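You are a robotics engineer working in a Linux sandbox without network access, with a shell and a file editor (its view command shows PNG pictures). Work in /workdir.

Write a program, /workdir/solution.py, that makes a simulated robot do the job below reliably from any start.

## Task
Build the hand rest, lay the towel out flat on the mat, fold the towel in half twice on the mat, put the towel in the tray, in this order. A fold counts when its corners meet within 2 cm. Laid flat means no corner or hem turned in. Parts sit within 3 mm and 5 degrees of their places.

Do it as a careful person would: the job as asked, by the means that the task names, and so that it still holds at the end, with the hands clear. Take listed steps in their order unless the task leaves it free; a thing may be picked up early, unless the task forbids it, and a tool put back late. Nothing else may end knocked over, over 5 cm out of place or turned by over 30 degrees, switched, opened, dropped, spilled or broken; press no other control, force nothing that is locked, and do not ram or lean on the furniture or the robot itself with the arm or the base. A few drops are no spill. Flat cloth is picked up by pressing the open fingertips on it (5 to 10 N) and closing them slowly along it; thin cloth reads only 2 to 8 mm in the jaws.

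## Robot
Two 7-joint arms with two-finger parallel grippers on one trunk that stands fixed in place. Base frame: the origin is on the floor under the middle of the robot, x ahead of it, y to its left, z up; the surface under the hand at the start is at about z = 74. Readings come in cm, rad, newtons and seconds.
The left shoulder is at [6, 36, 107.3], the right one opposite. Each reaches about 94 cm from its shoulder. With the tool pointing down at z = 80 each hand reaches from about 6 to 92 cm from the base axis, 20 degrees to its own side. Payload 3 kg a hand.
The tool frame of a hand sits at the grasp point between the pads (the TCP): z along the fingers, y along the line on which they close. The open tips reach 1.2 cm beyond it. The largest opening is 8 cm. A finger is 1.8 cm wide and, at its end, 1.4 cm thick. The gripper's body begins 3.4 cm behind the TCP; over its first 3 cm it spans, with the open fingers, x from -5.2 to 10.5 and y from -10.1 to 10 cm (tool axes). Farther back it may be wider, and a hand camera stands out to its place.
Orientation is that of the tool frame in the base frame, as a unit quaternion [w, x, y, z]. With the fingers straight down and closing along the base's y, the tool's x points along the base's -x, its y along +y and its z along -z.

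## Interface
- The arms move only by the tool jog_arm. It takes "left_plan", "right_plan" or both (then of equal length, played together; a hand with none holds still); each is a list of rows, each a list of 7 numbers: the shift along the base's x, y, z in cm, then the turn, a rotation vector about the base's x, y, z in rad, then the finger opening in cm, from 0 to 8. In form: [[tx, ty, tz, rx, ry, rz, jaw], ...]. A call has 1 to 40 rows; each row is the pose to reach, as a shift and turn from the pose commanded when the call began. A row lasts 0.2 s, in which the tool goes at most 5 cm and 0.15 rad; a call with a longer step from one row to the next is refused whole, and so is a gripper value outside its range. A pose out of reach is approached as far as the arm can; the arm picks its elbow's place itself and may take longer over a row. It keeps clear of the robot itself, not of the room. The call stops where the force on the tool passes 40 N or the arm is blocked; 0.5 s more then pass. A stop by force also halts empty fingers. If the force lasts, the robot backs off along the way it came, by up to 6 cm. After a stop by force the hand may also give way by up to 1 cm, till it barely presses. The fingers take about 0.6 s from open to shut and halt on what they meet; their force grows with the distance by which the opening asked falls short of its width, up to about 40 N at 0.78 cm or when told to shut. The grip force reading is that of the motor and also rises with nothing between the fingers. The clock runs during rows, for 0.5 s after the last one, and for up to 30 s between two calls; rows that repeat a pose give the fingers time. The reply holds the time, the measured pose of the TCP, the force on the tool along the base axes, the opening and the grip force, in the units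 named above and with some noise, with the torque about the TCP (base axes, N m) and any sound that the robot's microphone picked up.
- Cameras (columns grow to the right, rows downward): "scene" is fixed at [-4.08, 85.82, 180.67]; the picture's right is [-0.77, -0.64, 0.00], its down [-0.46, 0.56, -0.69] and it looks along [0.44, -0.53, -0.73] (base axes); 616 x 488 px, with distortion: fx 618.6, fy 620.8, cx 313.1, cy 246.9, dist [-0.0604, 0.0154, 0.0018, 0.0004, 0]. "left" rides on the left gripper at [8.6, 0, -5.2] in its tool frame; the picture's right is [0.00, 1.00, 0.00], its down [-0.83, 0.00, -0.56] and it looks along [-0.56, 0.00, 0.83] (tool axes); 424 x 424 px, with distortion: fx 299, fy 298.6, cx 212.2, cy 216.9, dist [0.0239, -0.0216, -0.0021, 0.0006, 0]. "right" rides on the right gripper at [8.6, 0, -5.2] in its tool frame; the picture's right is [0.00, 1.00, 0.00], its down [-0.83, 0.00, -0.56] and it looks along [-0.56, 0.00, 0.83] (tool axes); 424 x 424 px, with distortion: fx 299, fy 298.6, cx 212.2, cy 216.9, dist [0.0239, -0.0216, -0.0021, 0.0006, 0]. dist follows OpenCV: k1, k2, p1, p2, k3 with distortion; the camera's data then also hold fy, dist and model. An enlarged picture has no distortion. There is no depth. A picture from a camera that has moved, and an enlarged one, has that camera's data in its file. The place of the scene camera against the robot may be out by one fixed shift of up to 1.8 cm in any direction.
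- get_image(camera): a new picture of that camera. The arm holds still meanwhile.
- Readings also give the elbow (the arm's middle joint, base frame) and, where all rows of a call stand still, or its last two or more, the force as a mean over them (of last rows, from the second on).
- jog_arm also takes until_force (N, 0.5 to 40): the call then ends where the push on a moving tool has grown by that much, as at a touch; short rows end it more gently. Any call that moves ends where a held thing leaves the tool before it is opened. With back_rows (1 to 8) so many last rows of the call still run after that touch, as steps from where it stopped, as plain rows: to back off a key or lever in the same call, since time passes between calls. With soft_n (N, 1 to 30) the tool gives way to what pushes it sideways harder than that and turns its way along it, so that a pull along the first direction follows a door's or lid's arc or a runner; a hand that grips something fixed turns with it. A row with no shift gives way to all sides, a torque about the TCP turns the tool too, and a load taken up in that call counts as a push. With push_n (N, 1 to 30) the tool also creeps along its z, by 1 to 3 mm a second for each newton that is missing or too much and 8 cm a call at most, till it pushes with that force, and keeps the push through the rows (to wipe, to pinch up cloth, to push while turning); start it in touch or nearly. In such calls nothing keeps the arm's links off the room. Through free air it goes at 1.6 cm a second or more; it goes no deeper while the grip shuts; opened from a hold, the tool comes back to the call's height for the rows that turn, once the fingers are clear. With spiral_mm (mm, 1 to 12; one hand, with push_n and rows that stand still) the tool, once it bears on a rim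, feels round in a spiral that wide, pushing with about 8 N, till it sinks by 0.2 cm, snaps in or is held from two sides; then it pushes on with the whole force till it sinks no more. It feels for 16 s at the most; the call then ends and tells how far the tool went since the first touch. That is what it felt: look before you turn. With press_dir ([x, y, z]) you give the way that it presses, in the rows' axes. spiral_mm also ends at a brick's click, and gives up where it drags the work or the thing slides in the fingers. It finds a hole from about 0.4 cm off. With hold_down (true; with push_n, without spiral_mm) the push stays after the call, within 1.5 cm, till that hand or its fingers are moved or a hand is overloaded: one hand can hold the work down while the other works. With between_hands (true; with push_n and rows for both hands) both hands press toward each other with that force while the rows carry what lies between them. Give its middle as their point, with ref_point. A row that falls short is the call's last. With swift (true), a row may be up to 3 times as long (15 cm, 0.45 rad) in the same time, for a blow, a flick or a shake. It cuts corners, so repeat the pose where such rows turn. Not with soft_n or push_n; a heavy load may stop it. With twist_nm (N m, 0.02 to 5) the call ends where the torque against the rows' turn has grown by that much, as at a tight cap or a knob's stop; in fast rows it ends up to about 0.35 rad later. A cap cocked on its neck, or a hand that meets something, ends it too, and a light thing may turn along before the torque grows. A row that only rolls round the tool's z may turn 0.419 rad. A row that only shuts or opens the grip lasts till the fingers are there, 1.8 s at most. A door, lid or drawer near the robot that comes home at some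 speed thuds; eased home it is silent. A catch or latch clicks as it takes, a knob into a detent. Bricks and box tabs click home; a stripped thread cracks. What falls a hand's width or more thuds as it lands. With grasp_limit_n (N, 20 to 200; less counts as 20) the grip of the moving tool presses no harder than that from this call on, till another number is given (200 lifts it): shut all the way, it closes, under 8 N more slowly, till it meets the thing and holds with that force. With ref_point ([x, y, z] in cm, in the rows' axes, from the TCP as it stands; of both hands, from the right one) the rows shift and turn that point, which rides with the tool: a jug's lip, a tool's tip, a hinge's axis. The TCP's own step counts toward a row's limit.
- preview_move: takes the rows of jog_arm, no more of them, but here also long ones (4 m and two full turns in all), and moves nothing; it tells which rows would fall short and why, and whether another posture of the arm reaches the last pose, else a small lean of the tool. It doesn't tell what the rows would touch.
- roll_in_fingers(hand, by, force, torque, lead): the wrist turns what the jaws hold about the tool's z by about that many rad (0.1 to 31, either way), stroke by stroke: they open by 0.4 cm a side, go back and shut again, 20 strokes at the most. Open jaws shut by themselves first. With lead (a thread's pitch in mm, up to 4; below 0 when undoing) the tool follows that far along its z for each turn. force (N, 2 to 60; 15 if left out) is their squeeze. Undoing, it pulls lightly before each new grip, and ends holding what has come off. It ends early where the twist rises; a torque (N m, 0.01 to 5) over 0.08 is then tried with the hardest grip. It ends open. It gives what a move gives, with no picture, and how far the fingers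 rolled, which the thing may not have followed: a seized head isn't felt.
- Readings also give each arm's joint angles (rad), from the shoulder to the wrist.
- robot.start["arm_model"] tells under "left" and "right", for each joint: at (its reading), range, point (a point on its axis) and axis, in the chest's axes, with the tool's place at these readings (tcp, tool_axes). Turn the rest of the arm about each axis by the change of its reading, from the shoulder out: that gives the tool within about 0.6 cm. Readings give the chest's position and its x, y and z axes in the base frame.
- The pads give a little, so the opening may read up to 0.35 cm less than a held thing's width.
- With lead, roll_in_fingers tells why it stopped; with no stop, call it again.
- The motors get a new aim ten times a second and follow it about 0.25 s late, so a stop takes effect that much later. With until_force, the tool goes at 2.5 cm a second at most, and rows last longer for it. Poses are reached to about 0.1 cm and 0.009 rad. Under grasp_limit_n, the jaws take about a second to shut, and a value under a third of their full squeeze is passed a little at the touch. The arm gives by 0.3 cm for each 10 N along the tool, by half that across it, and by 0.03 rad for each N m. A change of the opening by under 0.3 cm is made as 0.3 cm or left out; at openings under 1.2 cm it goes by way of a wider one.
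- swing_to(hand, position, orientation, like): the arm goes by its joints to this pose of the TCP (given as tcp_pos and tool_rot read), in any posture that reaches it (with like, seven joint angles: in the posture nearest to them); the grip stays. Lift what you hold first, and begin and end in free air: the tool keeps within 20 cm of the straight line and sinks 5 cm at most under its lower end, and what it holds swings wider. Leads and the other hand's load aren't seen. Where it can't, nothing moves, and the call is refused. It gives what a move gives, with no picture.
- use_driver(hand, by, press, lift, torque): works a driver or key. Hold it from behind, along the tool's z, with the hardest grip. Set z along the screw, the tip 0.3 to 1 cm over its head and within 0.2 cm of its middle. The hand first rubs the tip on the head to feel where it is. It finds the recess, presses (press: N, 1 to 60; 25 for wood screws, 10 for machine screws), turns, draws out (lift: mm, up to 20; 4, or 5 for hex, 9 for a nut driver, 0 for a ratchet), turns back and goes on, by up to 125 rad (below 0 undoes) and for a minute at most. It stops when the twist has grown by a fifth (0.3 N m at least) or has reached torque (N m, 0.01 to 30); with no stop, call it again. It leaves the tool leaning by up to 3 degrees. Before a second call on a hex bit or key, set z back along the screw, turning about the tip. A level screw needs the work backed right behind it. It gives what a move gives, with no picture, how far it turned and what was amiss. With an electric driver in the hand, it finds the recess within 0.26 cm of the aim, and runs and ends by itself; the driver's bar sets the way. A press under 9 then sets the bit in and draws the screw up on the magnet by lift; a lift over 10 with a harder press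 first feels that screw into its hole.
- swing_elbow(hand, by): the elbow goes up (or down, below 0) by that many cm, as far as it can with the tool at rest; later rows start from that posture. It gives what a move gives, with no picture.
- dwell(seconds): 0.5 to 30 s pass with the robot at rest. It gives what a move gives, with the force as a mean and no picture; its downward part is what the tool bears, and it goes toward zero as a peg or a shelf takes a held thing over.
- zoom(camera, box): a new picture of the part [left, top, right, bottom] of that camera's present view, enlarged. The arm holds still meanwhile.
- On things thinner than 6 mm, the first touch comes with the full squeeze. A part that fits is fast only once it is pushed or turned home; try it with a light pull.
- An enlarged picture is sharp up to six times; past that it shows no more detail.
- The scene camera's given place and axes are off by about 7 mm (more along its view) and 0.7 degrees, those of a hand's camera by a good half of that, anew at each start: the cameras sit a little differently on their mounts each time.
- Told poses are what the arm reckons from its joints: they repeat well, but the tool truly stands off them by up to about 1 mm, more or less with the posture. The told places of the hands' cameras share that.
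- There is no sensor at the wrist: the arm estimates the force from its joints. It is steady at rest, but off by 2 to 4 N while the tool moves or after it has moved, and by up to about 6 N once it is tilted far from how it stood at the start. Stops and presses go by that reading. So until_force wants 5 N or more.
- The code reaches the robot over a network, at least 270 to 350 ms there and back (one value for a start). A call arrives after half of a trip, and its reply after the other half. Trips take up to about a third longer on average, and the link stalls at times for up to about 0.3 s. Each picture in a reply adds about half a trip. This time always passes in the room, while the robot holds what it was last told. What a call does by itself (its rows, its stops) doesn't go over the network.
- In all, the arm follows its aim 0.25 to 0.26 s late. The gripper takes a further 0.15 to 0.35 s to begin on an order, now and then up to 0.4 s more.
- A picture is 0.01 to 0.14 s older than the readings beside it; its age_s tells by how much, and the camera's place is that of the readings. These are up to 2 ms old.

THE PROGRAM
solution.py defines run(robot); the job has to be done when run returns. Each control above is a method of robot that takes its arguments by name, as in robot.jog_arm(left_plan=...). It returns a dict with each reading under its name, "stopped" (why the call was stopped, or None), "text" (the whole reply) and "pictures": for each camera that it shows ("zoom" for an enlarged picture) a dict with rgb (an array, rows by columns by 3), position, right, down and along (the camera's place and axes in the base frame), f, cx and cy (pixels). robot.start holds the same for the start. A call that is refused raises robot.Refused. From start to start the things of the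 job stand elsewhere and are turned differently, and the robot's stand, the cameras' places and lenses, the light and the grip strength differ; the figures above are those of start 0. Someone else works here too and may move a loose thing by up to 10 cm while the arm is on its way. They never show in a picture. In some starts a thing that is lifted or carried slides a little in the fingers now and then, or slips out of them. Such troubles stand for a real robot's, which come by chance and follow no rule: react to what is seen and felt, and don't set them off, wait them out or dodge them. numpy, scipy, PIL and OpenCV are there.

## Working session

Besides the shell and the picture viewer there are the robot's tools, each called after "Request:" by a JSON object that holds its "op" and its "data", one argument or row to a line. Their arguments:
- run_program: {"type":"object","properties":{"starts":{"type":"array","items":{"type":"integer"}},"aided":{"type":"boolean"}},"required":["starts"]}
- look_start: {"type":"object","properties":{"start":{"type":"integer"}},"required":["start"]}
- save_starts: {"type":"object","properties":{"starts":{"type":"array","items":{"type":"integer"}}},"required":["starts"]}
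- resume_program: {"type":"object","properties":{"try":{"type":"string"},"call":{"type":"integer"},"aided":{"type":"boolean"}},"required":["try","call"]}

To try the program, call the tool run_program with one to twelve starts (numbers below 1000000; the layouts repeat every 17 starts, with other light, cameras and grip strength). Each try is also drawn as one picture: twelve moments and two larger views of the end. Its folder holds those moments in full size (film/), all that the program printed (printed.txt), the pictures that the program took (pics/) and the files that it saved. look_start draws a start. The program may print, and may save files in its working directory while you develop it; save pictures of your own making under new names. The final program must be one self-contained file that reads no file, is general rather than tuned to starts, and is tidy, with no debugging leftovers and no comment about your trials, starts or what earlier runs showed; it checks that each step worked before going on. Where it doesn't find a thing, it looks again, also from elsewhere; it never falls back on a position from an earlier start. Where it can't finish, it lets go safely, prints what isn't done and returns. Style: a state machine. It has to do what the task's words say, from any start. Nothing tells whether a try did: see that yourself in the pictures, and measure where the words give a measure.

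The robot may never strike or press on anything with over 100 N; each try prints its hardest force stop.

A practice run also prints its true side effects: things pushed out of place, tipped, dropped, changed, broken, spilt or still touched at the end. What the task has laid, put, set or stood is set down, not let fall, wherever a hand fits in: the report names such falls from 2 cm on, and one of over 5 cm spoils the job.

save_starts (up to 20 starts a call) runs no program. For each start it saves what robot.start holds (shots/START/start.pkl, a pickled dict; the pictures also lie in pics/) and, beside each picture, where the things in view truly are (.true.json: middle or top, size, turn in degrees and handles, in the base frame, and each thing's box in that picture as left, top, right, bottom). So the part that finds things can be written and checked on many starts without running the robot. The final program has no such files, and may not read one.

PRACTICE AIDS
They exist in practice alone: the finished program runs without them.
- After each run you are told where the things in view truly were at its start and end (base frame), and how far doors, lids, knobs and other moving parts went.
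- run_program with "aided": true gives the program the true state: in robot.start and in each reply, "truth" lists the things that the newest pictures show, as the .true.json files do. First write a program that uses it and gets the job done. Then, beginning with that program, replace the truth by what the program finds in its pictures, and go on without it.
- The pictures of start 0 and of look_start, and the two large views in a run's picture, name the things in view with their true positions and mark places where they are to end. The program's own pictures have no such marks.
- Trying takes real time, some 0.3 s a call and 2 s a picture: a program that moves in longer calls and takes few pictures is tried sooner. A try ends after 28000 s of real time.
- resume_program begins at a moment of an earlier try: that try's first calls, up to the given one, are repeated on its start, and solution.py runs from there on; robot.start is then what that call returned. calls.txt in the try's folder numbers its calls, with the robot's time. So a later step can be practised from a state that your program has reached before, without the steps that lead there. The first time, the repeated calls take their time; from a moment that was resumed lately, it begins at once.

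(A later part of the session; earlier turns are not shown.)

Request:
{"op": "run_program", "data": {
  "starts": [0,5,11,13],
  "aided": true
}}

```text
start 0: the program ran to its end; ended at 508 s after 260 calls; force stops 0; side effects: none; picture: runs/021_start0/film.png
truly, at the start (base frame, cm): hand rest foot middle [67.7, 39.2, 75.4], turned 112.0 degrees; hand rest leg middle [37.1, 35.9, 77.1], turned -129.0 degrees; hand rest leg middle [49.1, 50.5, 77.1], turned -24.0 degrees; hand rest cradle middle [46.1, 36.1, 75.3], turned 99.0 degrees; hand rest cushion middle [55.4, 37.7, 75.5], turned -90.0 degrees; towel middle [73.8, -25.1, 76.2], its own corners [[65.0, -31.0, 74.7], [72.4, -21.8, 74.3], [71.6, -10.2, 75.7], [85.7, -30.1, 74.8]], 34% lying open; mat top [53.5, 7.4, 74.2], turned 90.0 degrees; tray top [45.8, -25.0, 74.4], turned -93.0 degrees; tray middle [45.8, -25.0, 75.1], turned -93.0 degrees
truly, at the end (base frame, cm): hand rest foot middle [67.8, 39.5, 75.4], turned 112.0 degrees; hand rest leg middle [65.3, 45.9, 78.5], turned -128.0 degrees; hand rest leg middle [70.4, 33.2, 78.5], turned -90.0 degrees; hand rest cradle middle [67.8, 39.6, 81.7], turned -68.0 degrees; hand rest cushion middle [67.7, 39.7, 83.7], turned 112.0 degrees; towel middle [73.8, -25.1, 76.2], its own corners [[65.0, -31.0, 74.7], [72.4, -21.8, 74.3], [71.6, -10.2, 75.7], [85.7, -30.1, 74.8]], 34% lying open; mat top [53.5, 7.4, 74.2], turned 90.0 degrees; tray top [45.8, -25.0, 74.4], turned -93.0 degrees
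truly, parts that move: light switch rocker turns from -7 (shut) to 7 (open) degrees: 7 at the start, 7 to 7 on the way, 7 at the end
end None 507.6 311

start 5: the program ran to its end; ended at 549 s after 266 calls; force stops 0; side effects: none; picture: runs/021_start5/film.png
truly, at the start (base frame, cm): hand rest foot middle [64.3, 38.1, 75.4], turned 89.0 degrees; hand rest leg middle [40.8, 46.3, 77.1], turned -41.0 degrees; hand rest leg middle [34.9, 48.2, 77.1], turned 3.0 degrees; hand rest cradle middle [44.0, 31.7, 75.4], turned 111.0 degrees; hand rest cushion middle [55.1, 40.6, 75.5], turned -87.0 degrees; towel middle [74.0, -23.3, 75.8], its own corners [[65.6, -32.3, 77.4], [71.8, -21.5, 74.2], [67.5, -9.2, 74.6], [88.3, -25.0, 74.6]], 40% lying open; mat top [53.5, 7.4, 74.2], turned 90.0 degrees; tray top [49.7, -24.4, 74.4], turned -94.0 degrees; tray middle [49.7, -24.4, 75.1], turned -94.0 degrees; hand rest leaflet middle [85.7, 17.6, 87.3], turned -87.0 degrees
truly, at the end (base frame, cm): hand rest foot middle [64.6, 40.1, 75.4], turned 87.0 degrees; hand rest leg middle [64.3, 33.2, 78.5], turned 89.0 degrees; hand rest leg middle [65.0, 46.8, 78.5], turned 3.0 degrees; hand rest cradle middle [64.7, 40.1, 81.7], turned -93.0 degrees; hand rest cushion middle [64.8, 40.0, 83.7], turned 87.0 degrees; towel middle [74.0, -23.3, 75.8], its own corners [[65.6, -32.3, 77.4], [71.8, -21.5, 74.2], [67.5, -9.2, 74.6], [88.3, -25.0, 74.6]], 40% lying open; mat top [53.5, 7.4, 74.2], turned 90.0 degrees; tray top [49.7, -24.4, 74.4], turned -94.0 degrees
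truly, parts that move: light switch rocker turns from -7 (shut) to 7 (open) degrees: 7 at the start, 7 to 7 on the way, 7 at the end
end None 548.1 355

start 11: the program ran to its end; ended at 202 s after 113 calls; force stops 0; side effects: none; picture: runs/021_start11/film.png
truly, at the start (base frame, cm): hand rest foot middle [67.3, 19.7, 75.5], turned -72.0 degrees; hand rest leg middle [64.0, 37.8, 77.1], turned 37.0 degrees; hand rest leg middle [38.4, 20.8, 77.1], turned 20.0 degrees; hand rest cradle middle [46.2, 27.9, 75.3], turned -89.0 degrees; hand rest cushion middle [53.2, 28.0, 75.5], turned -88.0 degrees; towel middle [70.5, -35.3, 76.2], its own corners [[66.9, -44.3, 74.3], [71.1, -31.7, 74.3], [63.2, -32.6, 75.6], [84.1, -31.7, 74.3]], 30% lying open; mat top [53.5, -2.6, 74.2], turned 90.0 degrees; tray top [46.5, -34.5, 74.4], turned -94.0 degrees; tray middle [46.5, -34.5, 75.1], turned -94.0 degrees
truly, at the end (base frame, cm): hand rest foot middle [67.3, 19.7, 75.5], turned -72.0 degrees; hand rest leg middle [64.0, 37.8, 77.1], turned 37.0 degrees; hand rest cradle middle [46.2, 27.9, 75.3], turned -89.0 degrees; hand rest cushion middle [53.3, 27.9, 75.5], turned -88.0 degrees; towel middle [70.5, -35.3, 76.2], its own corners [[66.9, -44.3, 74.3], [71.1, -31.7, 74.3], [63.2, -32.6, 75.6], [84.1, -31.7, 74.3]], 30% lying open; tray top [46.5, -34.5, 74.4], turned -94.0 degrees; hand rest leaflet middle [90.9, 15.0, 87.3], turned -87.0 degrees; tray middle [46.5, -34.5, 75.1], turned -94.0 degrees
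truly, parts that move: light switch rocker turns from -7 (shut) to 7 (open) degrees: 7 at the start, 7 to 7 on the way, 7 at the end; door lever turns from 0 (shut) to 40 (open) degrees: -0 at the start, -0 to -0 on the way, -0 at the end
SETBACK 31 the fingers met something on the way to the cradle
SETBACK 50 the fingers met something on the way to the cradle
SETBACK 71 the fingers met something on the way to the cradle
SETBACK 92 the fingers met something on the way to the cushion
SETBACK 111 the fingers met something on the way to the cushion
end <bound method Builder.survey of <<run_path>.Builder object at 0x7f6d2afa9010>> 201.8 125

start 13: the program ran to its end; ended at 547 s after 269 calls; force stops 0; side effects: none; picture: runs/021_start13/film.png
truly, at the start (base frame, cm): hand rest foot middle [68.5, 30.2, 75.5], turned -115.0 degrees; hand rest leg middle [38.6, 44.0, 77.1], turned -77.0 degrees; hand rest leg middle [34.6, 35.2, 77.1], turned 10.0 degrees; hand rest cradle middle [46.1, 36.9, 75.3], turned -87.0 degrees; hand rest cushion middle [55.8, 39.5, 75.5], turned -95.0 degrees; towel middle [73.1, -22.7, 76.2], its own corners [[66.7, -32.9, 74.4], [71.8, -22.6, 74.3], [66.2, -18.0, 76.2], [84.4, -28.2, 74.3]], 30% lying open; mat top [53.5, 7.4, 74.2], turned 90.0 degrees; tray top [48.6, -23.9, 74.4], turned -82.0 degrees; tray middle [48.6, -23.9, 75.1], turned -82.0 degrees
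truly, at the end (base frame, cm): hand rest foot middle [68.5, 40.0, 75.4], turned -115.0 degrees; hand rest leg middle [65.7, 33.8, 78.5], turned 94.0 degrees; hand rest leg middle [71.4, 46.2, 78.5], turned 11.0 degrees; hand rest cradle middle [68.5, 39.9, 81.7], turned 65.0 degrees; hand rest cushion middle [68.6, 39.9, 83.7], turned 65.0 degrees; towel middle [73.1, -22.7, 76.2], its own corners [[66.7, -32.9, 74.4], [71.8, -22.6, 74.3], [66.2, -18.0, 76.2], [84.4, -28.2, 74.3]], 30% lying open; mat top [53.5, 7.4, 74.2], turned 90.0 degrees; tray top [48.6, -23.9, 74.4], turned -82.0 degrees
truly, parts that move: light switch rocker turns from -7 (shut) to 7 (open) degrees: 7 at the start, 7 to 7 on the way, 7 at the end; door lever turns from 0 (shut) to 40 (open) degrees: -0 at the start, -0 to -0 on the way, -0 at the end
SETBACK 231 the cradle is not where it was
end None 546.3 345
```

```bash
cd /workdir
grep -v -E "found (cush|foot|crad)" runs/021_start13/log.txt | cut -c1-150 | sed -n '14,200p'; grep -E "touch|spiral|stand" runs/021_start{0,5}/log.txt | cut -c1-120
```

```text
  51 again cushion [55.77 39.79 74.    1.48  0.  ] 1.0 err [-0.03  0.29  0.  ] -0.1 tilt 0
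  53 grip cushion [0. 0. 0.] 4.35 
survey 57 117.1
  68 found leg [34.57 35.21 74.03  0.    0.  ]  err [-0.03  0.01  0.03] -0.0 tilt 0
  68 found leg [38.64 44.02 74.01  0.    0.  ]  err [0.04 0.02 0.01] 0.0 tilt 0
  72 measure leg [38.64 44.01 73.98  0.    0.  ] 0.92 err [ 0.04  0.01 -0.02] 0.0 tilt 0
  75 again leg [38.61 44.   74.    0.    0.  ] 0.91 err [ 0.01 -0.    0.  ] 0.0 tilt 0
  77 grip leg [0. 0. 0.] 2.49 
survey 80 167.2
  90 found leg [34.58 35.21 74.06  0.    0.  ]  err [-0.02  0.01  0.06] -0.0 tilt 0
  90 found fallen leg [47.38 33.03 74.05  1.89  0.01]  err [ 0.08 -0.17  0.05] 89.3 tilt 90
set_leg 90 184.8
  92 measure foot [68.47 30.18 74.   -2.01  0.  ] 1.0 err [-0.03 -0.02  0.  ] 0.1 tilt 1
  96 measure leg [34.5  35.23 74.06  0.    0.  ] 0.87 err [-0.1   0.03  0.06] -0.0 tilt 0
  99 again leg [34.54 35.22 74.    0.    0.  ] 0.93 err [-0.06  0.02  0.  ] -0.0 tilt 0
  101 grip leg [0. 0. 0.] 2.49 
  106 touch  [ 0.02 -0.03  1.41  0.  ] True 
   STOP 107 stopped in row 3 (left hand): it sank and bears again, or is held from two sides; the commanded pose is now th
  107 spiral  [-0.01 -0.04  0.07 -0.  ] stopped in row 3 (left hand): it sank and bears again, or is held from two sides; the commanded pose is now th
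survey 109 225.2
  120 found leg [71.29 36.42 75.44  0.    0.  ]  err [-0.01  0.02  0.04] -0.0 tilt 1
  120 found fallen leg [47.35 33.03 74.    1.89  0.03]  err [ 0.05 -0.17 -0.  ] 89.5 tilt 90
raise_leg 120 242.2
  126 measure fallen leg [47.36 33.03 74.04  1.9   0.02] 0.89 err [ 0.06 -0.17  0.04] 89.8 tilt 90
  129 again fallen leg [47.37 33.04 74.    1.89  0.  ] 1.0 err [ 0.07 -0.16  0.  ] 89.3 tilt 90
  131 grip fallen leg [0. 0. 0.] 2.44 
survey 135 276.2
  146 found leg [71.31 36.43 75.5   0.    0.  ]  err [0.01 0.03 0.1 ] -0.0 tilt 1
  146 found fallen leg [45.31 33.65 74.02  0.01  0.02]  err [-0.19  0.05  0.02] -89.5 tilt 90
raise_leg 146 297.1
  152 measure fallen leg [45.3  33.65 74.03  0.01 -0.01] 0.89 err [-0.2   0.05  0.03] -89.7 tilt 90
  155 grip fallen leg [0. 0. 0.] 2.49 
  157 stand  [45.65 33.62 77.28] True 
survey 159 333.2
  170 found leg [71.32 36.41 75.47  0.    0.  ]  err [0.02 0.01 0.07] -0.0 tilt 1
  170 found leg [45.99 33.67 74.04  0.    0.  ]  err [-0.01 -0.03  0.04] 0.0 tilt 0
set_leg 170 351.6
  172 measure foot [68.46 30.23 74.   -2.    0.  ] 0.97 err [-0.04  0.03  0.  ] 0.2 tilt 1
  176 measure leg [45.96 33.72 74.    0.    0.  ] 0.92 err [-0.04  0.02  0.  ] 0.0 tilt 0
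  179 again leg [45.96 33.69 74.    0.    0.  ] 0.91 err [-0.04 -0.01  0.  ] 0.0 tilt 0
  181 grip leg [0. 0. 0.] 2.52 
  186 touch  [ 0.07 -0.01  0.25 -0.  ] True 
survey 188 389.1
  199 found leg [65.71 24.22 75.69  0.    0.  ]  err [0.01 0.12 0.09] 0.0 tilt 1
  199 found leg [71.32 36.5  75.47  0.    0.  ]  err [ 0.02 -0.    0.07] -0.0 tilt 1
set_cradle 199 405.5
  201 measure foot [68.54 30.26 74.   -2.    0.  ] 0.98 err [-0.06 -0.04  0.  ] -0.5 tilt 1
  203 measure cradle [57.45  5.57 74.2   1.56  0.  ] 1.0 err [-0.05 -0.03  0.  ] 0.3 tilt 0
  208 again cradle [57.46  5.43 74.2   1.56  0.  ] 0.99 err [-0.04 -0.17  0.  ] 0.3 tilt 0
  210 grip cradle [0. 0. 0.] 5.6 
  215 touch  [0.02 0.06 0.12 0.  ] True 
survey 218 447.0
stage 229 465.7
  231 measure cradle [67.66 39.98 74.    1.14  0.  ] 0.4 err [-0.84  0.08 -6.4 ] 0.5 tilt 0
SETBACK 231 the cradle is not where it was
recover 231 472.4
survey 232 474.5
  243 found frame [68.55 40.   74.17  1.14 -0.  ]  err [ 0.05 -0.    0.17] 0.3 tilt 0
set_cushion 243 491.7
  245 measure frame [68.52 39.97 74.   -2.    0.  ] 0.89 err [ 0.02 -0.03  0.  ] 0.4 tilt 0
  247 measure cushion [46.37  5.65 74.2   1.57  0.  ] 1.0 err [-0.03  0.05  0.  ] -0.2 tilt 0
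  251 again cushion [46.36  5.76 74.2   1.56  0.  ] 1.0 err [-0.04  0.16  0.  ] -0.3 tilt 0
  253 grip cushion [0. 0. 0.] 4.35 
  256 touch  [ 0.07  0.01  0.02 -0.01] True 
survey 258 528.0
  269 found frame [68.51 40.   74.22  1.14 -0.01]  err [ 0.01 -0.    0.22] 0.3 tilt 0
runs/021_start0/log.txt:  113 touch  [ 0.08  0.05  0.   -0.  ] True 
runs/021_start0/log.txt:  164 stand  [45.65 33.59 77.25] True 
runs/021_start0/log.txt:  192 touch  [-0.03 -0.05  1.41 -0.  ] True 
runs/021_start0/log.txt:  193 spiral  [ 0.15  0.1  -0.   -0.  ] stopped in row 3 (left hand): it sank and bears again, o
runs/021_start0/log.txt:  222 touch  [ 0.05 -0.04  0.01 -0.  ] True 
runs/021_start0/log.txt:  247 touch  [-0.05  0.01  0.   -0.01] True 
runs/021_start5/log.txt:  112 touch  [-0.05  0.04  1.38 -0.  ] True 
runs/021_start5/log.txt:  113 spiral  [-0.    0.05  0.03 -0.01] None 
runs/021_start5/log.txt:  165 stand  [46.32 33.55 77.46] True 
runs/021_start5/log.txt:  194 touch  [ 0.05 -0.04  1.19  0.  ] True 
runs/021_start5/log.txt:  195 spiral  [ 0.02  0.02  0.02 -0.01] None 
runs/021_start5/log.txt:  224 touch  [-0.02 -0.02 -0.   -0.  ] True 
runs/021_start5/log.txt:  253 touch  [ 0.03 -0.08  0.02  0.01] True 
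```

```bash
cd /workdir && ls -la . src exp && wc -l src/*.py
```

```text
.:
total 108
drwxr-xr-x 10 agent agent  4096 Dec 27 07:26 .
drwxr-xr-x 22 root  root   4096 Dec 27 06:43 ..
drwxr-xr-x  2 agent agent  4096 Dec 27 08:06 __pycache__
-rw-r--r--  1 agent agent  2927 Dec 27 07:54 dev.py
drwxr-xr-x  2 agent agent  4096 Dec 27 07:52 exp
-rwxr-xr-x  1 agent agent   173 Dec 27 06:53 m.sh
-rwxr-xr-x  1 agent agent    83 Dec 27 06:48 mk.sh
-rw-r--r--  1 agent agent   621 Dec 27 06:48 mont.py
drwxr-xr-x  2 agent agent  4096 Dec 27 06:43 pics
drwxr-xr-x 46 agent agent  4096 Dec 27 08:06 runs
drwxr-xr-x 19 agent agent  4096 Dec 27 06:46 shots
-rw-r--r--  1 agent agent 46605 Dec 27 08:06 solution.py
drwxr-xr-x  2 agent agent  4096 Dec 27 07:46 src
drwxr-xr-x  3 agent agent  4096 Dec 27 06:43 start0
drwxr-xr-x  2 agent agent  4096 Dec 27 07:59 tmp

exp:
total 80
drwxr-xr-x  2 agent agent 4096 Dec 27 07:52 .
drwxr-xr-x 10 agent agent 4096 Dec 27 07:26 ..
-rw-r--r--  1 agent agent 1501 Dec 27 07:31 d1.py
-rw-r--r--  1 agent agent  898 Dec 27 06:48 e1.py
-rw-r--r--  1 agent agent 1053 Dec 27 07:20 e10.py
-rw-r--r--  1 agent agent 2199 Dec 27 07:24 e11.py
-rw-r--r--  1 agent agent 2218 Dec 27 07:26 e12.py
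-rw-r--r--  1 agent agent 1094 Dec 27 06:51 e2.py
-rw-r--r--  1 agent agent 1031 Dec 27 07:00 e3.py
-rw-r--r--  1 agent agent 1342 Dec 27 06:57 e4.py
-rw-r--r--  1 agent agent 1244 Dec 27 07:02 e5.py
-rw-r--r--  1 agent agent 1312 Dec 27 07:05 e6.py
-rw-r--r--  1 agent agent 1537 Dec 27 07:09 e7.py
-rw-r--r--  1 agent agent  765 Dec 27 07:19 e8.py
-rw-r--r--  1 agent agent  709 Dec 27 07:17 e9.py
-rw-r--r--  1 agent agent 1647 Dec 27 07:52 harness.py
-rw-r--r--  1 agent agent 6655 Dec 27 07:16 rig0.py
-rw-r--r--  1 agent agent 1115 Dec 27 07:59 t_rest.py
-rw-r--r--  1 agent agent 1160 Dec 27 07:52 t_survey.py

src:
total 60
drwxr-xr-x  2 agent agent  4096 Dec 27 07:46 .
drwxr-xr-x 10 agent agent  4096 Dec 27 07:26 ..
-rw-r--r--  1 agent agent  6467 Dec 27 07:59 a_base.py
-rw-r--r--  1 agent agent  6761 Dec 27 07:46 b_rig.py
-rw-r--r--  1 agent agent 13034 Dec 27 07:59 c_things.py
-rw-r--r--  1 agent agent 17571 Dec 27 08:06 d_rest.py
  172 src/a_base.py
  158 src/b_rig.py
  249 src/c_things.py
  350 src/d_rest.py
  929 total
```

```bash
cd /workdir && cat src/a_base.py src/b_rig.py
```

```text
import copy
import math
from dataclasses import dataclass
from functools import partial

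import cv2
import numpy as np
from scipy import ndimage, optimize
from scipy.spatial.transform import Rotation

HANDS = ("left", "right")
SIDE = {"left": 1.0, "right": -1.0}
OTHER = {"left": "right", "right": "left"}
UP = np.array([0.0, 0.0, 1.0])
TABLE = 74.0

# The hand, in tool axes; lengths are in cm throughout.
TIP = 1.2
CAMERA_AT = np.array([8.6, 0.0, -5.2])
CAMERA_TILT = 0.597
CAMERA_AXES = np.array([[0.0, 1.0, 0.0], [-0.827, 0.0, -0.562], [-0.562, 0.0, 0.827]]).T

# Colours as log(red / green) and log(blue / green), with the table top as grey.
COLOURS = {"grey": (0.0, 0.0), "salmon": (0.28, -0.04), "teal": (-0.28, 0.02), "pink": (0.58, 0.2),
           "purple": (0.22, 0.4), "wood": (0.22, -0.33), "brass": (0.3, -0.8)}
USUAL_CAST = (-0.01, 0.045)


# ---------------------------------------------------------------- geometry

def vec(*parts):
    """Joins numbers and sequences into one float vector."""
    return np.concatenate([np.atleast_1d(np.asarray(p, float)) for p in parts])


def unit(v):
    v = np.asarray(v, float)
    return v / np.maximum(np.linalg.norm(v, axis=-1, keepdims=True), 1e-9)


def dist(a, b):
    return float(np.linalg.norm(np.asarray(a, float) - np.asarray(b, float)))


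def heading(angle):
    return np.array([math.cos(angle), math.sin(angle)])


def bearing(v):
    return math.atan2(v[1], v[0])


def across(v):
    """The plane vector turned a quarter turn to the left."""
    return np.array([-v[1], v[0]])


def wrap(angle, period=2 * math.pi):
    return (angle + period / 2) % period - period / 2


def turn(rotvec):
    return Rotation.from_rotvec(rotvec).as_matrix()


def rotvec(matrix):
    return Rotation.from_matrix(matrix).as_rotvec()


def tool_rot(yaw=0.0, pitch=0.0, roll=0.0):
    """Fingers down, closing across the direction yaw. Pitch swings the tips along yaw, roll to its left."""
    down = np.diag([-1.0, 1.0, -1.0])
    return turn([0, 0, yaw]) @ turn([0, -pitch, 0]) @ turn([roll, 0, 0]) @ down


def place(points, pose):
    """Points of a thing in the base frame. Its pose is x, y, z, yaw and perhaps a slope along its length."""
    (c, s), (level, rise) = heading(pose[3]), heading(pose[4] if len(pose) > 4 else 0.0)
    axes = np.array([[c * level, s * level, rise], [-s, c, 0], [-c * rise, -s * rise, level]])
    return np.asarray(points, float) @ axes + pose[:3]


def compose(first, second):
    return vec(place(second[:3], first), first[3] + second[3])


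def invert(pose):
    return vec(place(-pose[:3], vec(0, 0, 0, -pose[3])), -pose[3])


def at_height(xy, z):
    xy = np.asarray(xy, float)[..., :2]
    return np.concatenate([xy, np.full_like(xy[..., :1], z)], -1)


def box(xs, ys, zs):
    return np.array([(x, y, z) for x in xs for y in ys for z in zs], float)


# ---------------------------------------------------------------- pictures

class View:
    """A picture without distortion, sorted into colours, and the camera that took it."""

    def __init__(self, picture, cast=USUAL_CAST):
        rgb = np.ascontiguousarray(picture["rgb"])
        self.pos = np.array(picture["position"], float)
        axes = np.array([picture["right"], picture["down"], picture["along"]], float).T
        self.rot = Rotation.from_matrix(axes).as_matrix()
        self.f = np.array([picture["f"], picture.get("fy", picture["f"])], float)
        self.c = np.array([picture["cx"], picture["cy"]], float)
        self.clear = np.ones(rgb.shape[:2], np.float32)
        if picture.get("dist") is not None:
            k = np.array([[self.f[0], 0, self.c[0]], [0, self.f[1], self.c[1]], [0, 0, 1]])
            maps = cv2.initUndistortRectifyMap(k, np.array(picture["dist"], float), None, k,
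                                               rgb.shape[1::-1], cv2.CV_32FC1)
            rgb = cv2.remap(rgb, *maps, cv2.INTER_CUBIC, borderMode=cv2.BORDER_REPLICATE)
            self.clear = cv2.remap(self.clear, *maps, cv2.INTER_NEAREST)
        self.rgb = rgb
        self.light = np.log(cv2.GaussianBlur(rgb.astype(np.float32), (0, 0), 0.8) + 4)
        self.sort(cast)

    def sort(self, cast):
        self.chroma = self.light[..., [0, 2]] - self.light[..., 1:2] - np.float32(cast)
        centres = np.array(list(COLOURS.values()), np.float32)
        self.labels = np.argmax(self.chroma @ centres.T - (centres ** 2).sum(1) / 2, -1)

    def mask(self, *colours):
        return np.isin(self.labels, [list(COLOURS).index(c) for c in colours]).astype(np.float32)

    def hide_fingers(self, opening):
        for side in (-1, 1):
            finger = np.vstack([box((-1.1, 1.1), (-0.2, 1.6), (TIP + 0.2,)), box((-1.4, 1.4), (-0.2, 2.4), (-1.5,)),
                                box((-1.6, 1.6), (0.0, 3.2), (-4.5,))])
            finger[:, 1] = side * (finger[:, 1] + opening / 2)
            self.hide(self.pos + (finger - CAMERA_AT) @ CAMERA_AXES @ self.rot.T)

    def hide(self, solid):
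        """Marks what a convex solid covers as not seen."""
        cv2.fillConvexPoly(self.clear, cv2.convexHull(np.int32(np.round(self.project(solid)))), 0)

    def remounted(self, error):
        """The same picture, its camera shifted and turned by an error given in the camera's axes."""
        view = copy.copy(self)
        view.pos, view.rot = self.pos + self.rot @ error[:3], self.rot @ turn(error[3:])
        return view

    def depth(self, points):
        return np.maximum((np.asarray(points, float) - self.pos) @ self.rot[:, 2], 0.5)

    def project(self, points):
        local = (np.asarray(points, float) - self.pos) @ self.rot
        return local[..., :2] / np.maximum(local[..., 2:], 0.5) * self.f + self.c

    def rays(self, pixels):
        flat = (np.asarray(pixels, float) - self.c) / self.f
        return np.concatenate([flat, np.ones_like(flat[..., :1])], -1) @ self.rot.T

    def on_plane(self, pixels, z):
        rays = self.rays(pixels)
        return self.pos + rays * (z - self.pos[2]) / np.minimum(rays[..., 2:], -1e-3)

    def pick(self, image, pixels):
        """The image's values at the pixels; NaN where the camera sees nothing."""
        where = np.moveaxis(pixels[..., ::-1], -1, 0)
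        seen = ndimage.map_coordinates(self.clear, where, order=0) > 0
        return np.where(seen, ndimage.map_coordinates(image, where, order=1), np.nan)

    def sample(self, points, *colours):
        return self.pick(self.mask(*colours), self.project(points))




# ---------------------------------------------------------------- the robot

class Setback(Exception):
    """A step did not go as meant. The state machine looks again and takes it from there."""


def split_rot(hand, rot):
    """A tool orientation as a yaw, within the turn that the hand's wrist allows, and a lean."""
    swing = np.cross(-UP, rot[:, 2])
    lean = unit(swing) * math.atan2(np.linalg.norm(swing), -rot[2, 2])
    upright = turn(-lean) @ rot
    middle = -0.9 * SIDE[hand]
    yaw = middle + wrap(bearing(-upright[:2, 0]) - middle)
    return vec(yaw, turn([0, 0, -yaw]) @ lean)


def join_rot(parts):
    return turn([0, 0, parts[0]]) @ turn(parts[1:]) @ tool_rot()


def camera_pose(eye, yaw=0.0, tilt=0.0):
    """The tool pose that puts the hand's camera at eye, looking down and by tilt towards yaw."""
    rot = tool_rot(yaw, tilt - CAMERA_TILT)
    return np.asarray(eye, float) - rot @ CAMERA_AT, rot


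class Rig:
    """Moves the hands to poses in the base frame, and keeps the newest readings."""

    def __init__(self, robot):
        self.robot = robot
        self.read = dict(robot.start)
        self.jaw = {h: 0.0 if self.read[h + "_grip_force"] > 5 else min(self.width(h), 8.0) for h in HANDS}
        self.mount = {h: np.zeros(6) for h in HANDS}
        self.cast = {h: USUAL_CAST for h in HANDS}

    def call(self, name, **args):
        try:
            reply = getattr(self.robot, name)(**args)
        except self.robot.Refused as refusal:
            raise Setback(f"{name} was refused: {refusal}") from refusal
        self.read.update(reply)
        return reply

    def pos(self, hand):
        return np.array(self.read[hand + "_tcp_pos"], float)

    def rot(self, hand):
        w, x, y, z = self.read[hand + "_tool_rot"]
        return Rotation.from_quat([x, y, z, w]).as_matrix()

    def yaw(self, hand):
        return split_rot(hand, self.rot(hand))[0]

    def pose(self, hand):
        return vec(self.pos(hand), self.yaw(hand))

    def width(self, hand):
        return float(self.read[hand + "_gripper_width"])

    def squeeze(self, hand):
        return float(self.read[hand + "_grip_force"])

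    def force(self, hand):
        return np.array(self.read[hand + "_wrist_force"], float)

    def jog(self, plans, **options):
        """Plays rows as they are; returns why the call stopped, or None."""
        rows = {h + "_plan": np.round(np.array(plan, float), 4).tolist() for h, plan in plans.items()}
        stopped = self.call("jog_arm", **rows, **options)["stopped"]
        for hand, plan in plans.items():
            self.jaw[hand] = float(plan[-1][6])
        return stopped

    def follow(self, ways, step=4.5, **options):
        """Takes each hand through its (position, rotation, opening) stations; None keeps a value."""
        base = {h: (self.pos(h), self.rot(h)) for h in ways}
        now = {h: vec(base[h][0], split_rot(h, base[h][1]), self.jaw[h]) for h in ways}
        track = {h: [] for h in ways}
        for k in range(max(len(way) for way in ways.values())):
            goal = {h: now[h].copy() for h in ways}
            for hand, way in ways.items():
                pos, rot, jaw = (*way[k], None, None)[:3] if k < len(way) else (None, None, None)
                if pos is not None:
                    goal[hand][:3] = pos
                if rot is not None:
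                    goal[hand][3:7] = split_rot(hand, rot)
                if jaw is not None:
                    goal[hand][7] = jaw
            count = max(1, *(math.ceil(max(dist(goal[h][:3], now[h][:3]) / step,
                                           dist(goal[h][3:7], now[h][3:7]) / 0.13)) for h in ways))
            for hand in ways:
                track[hand] += list(np.linspace(now[hand], goal[hand], count + 1)[1:])
            now = goal
        for first in range(0, len(track[next(iter(ways))]), 40):
            plans = {}
            for hand, (pos, rot) in base.items():
                part = track[hand][first:first + 40]
                plans[hand] = [vec(s[:3] - pos, rotvec(join_rot(s[3:7]) @ rot.T), s[7]) for s in part]
                base[hand] = part[-1][:3], join_rot(part[-1][3:7])
            stopped = self.jog(plans, **options)
            if stopped:
                return stopped
        return None

    def travel(self, step=4.5, **ways):
        """Like follow, through free air: a stop is a setback."""
        stopped = self.follow(ways, step)
        if stopped:
            raise Setback(stopped)

    def go(self, hand, pos=None, rot=None, jaw=None, step=4.5):
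        self.travel(step, **{hand: [(pos, rot, jaw)]})

    def rise(self, hand, z):
        if self.pos(hand)[2] < z - 0.3:
            self.go(hand, vec(self.pos(hand)[:2], z), step=3.0)

    def settle(self, hand, pose):
        """Brings the upright tool to a pose as exactly as the arm can."""
        for _ in range(3):
            self.go(hand, pose[:3], tool_rot(pose[3]), step=3.0)
            if dist(self.pos(hand)[:2], pose[:2]) < 0.04:
                break

    def grip(self, hand, jaw):
        self.jog({hand: [vec(np.zeros(6), jaw)]})

    def lower(self, hand, z, force=6.0):
        """Goes straight down to the height z, or to a touch before it; returns whether it touched."""
        return self.follow({hand: [(vec(self.pos(hand)[:2], z),)]}, 0.4, until_force=force) is not None

    def look(self, hand, around=None):
        """A picture of the hand's camera; enlarged to the given points, if any."""
        if around is None:
            return self.corrected(hand, self.call("get_image", camera=hand)["pictures"][hand])
        whole = self.robot.start["pictures"][hand]
        size = whole["rgb"].shape[1]
        local = ((np.asarray(around, float) - self.pos(hand)) @ self.rot(hand) - CAMERA_AT) @ CAMERA_AXES
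        pixels = local[:, :2] / np.maximum(local[:, 2:], 1.0) * whole["f"] + [whole["cx"], whole["cy"]]
        half = float(np.clip(np.ptp(pixels, axis=0).max() / 2, size / 10, size / 2))
        middle = np.clip((pixels.min(0) + pixels.max(0)) / 2, half, size - half)
        box = [int(round(v)) for v in vec(middle - half, middle + half)]
        return self.corrected(hand, self.call("zoom", camera=hand, box=box)["pictures"]["zoom"])

    def corrected(self, hand, picture):
        view = View(picture, self.cast[hand])
        view.hide_fingers(self.width(hand))
        return view.remounted(self.mount[hand])

    def look_at(self, hand, point, far, yaw=0.0, tilt=0.0, around=None):
        """Takes the hand's camera to where it sees the point from that far, and takes a picture."""
        self.go(hand, *camera_pose(point + far * vec(-math.sin(tilt) * heading(yaw), math.cos(tilt)), yaw, tilt))
        return self.look(hand, around)
```

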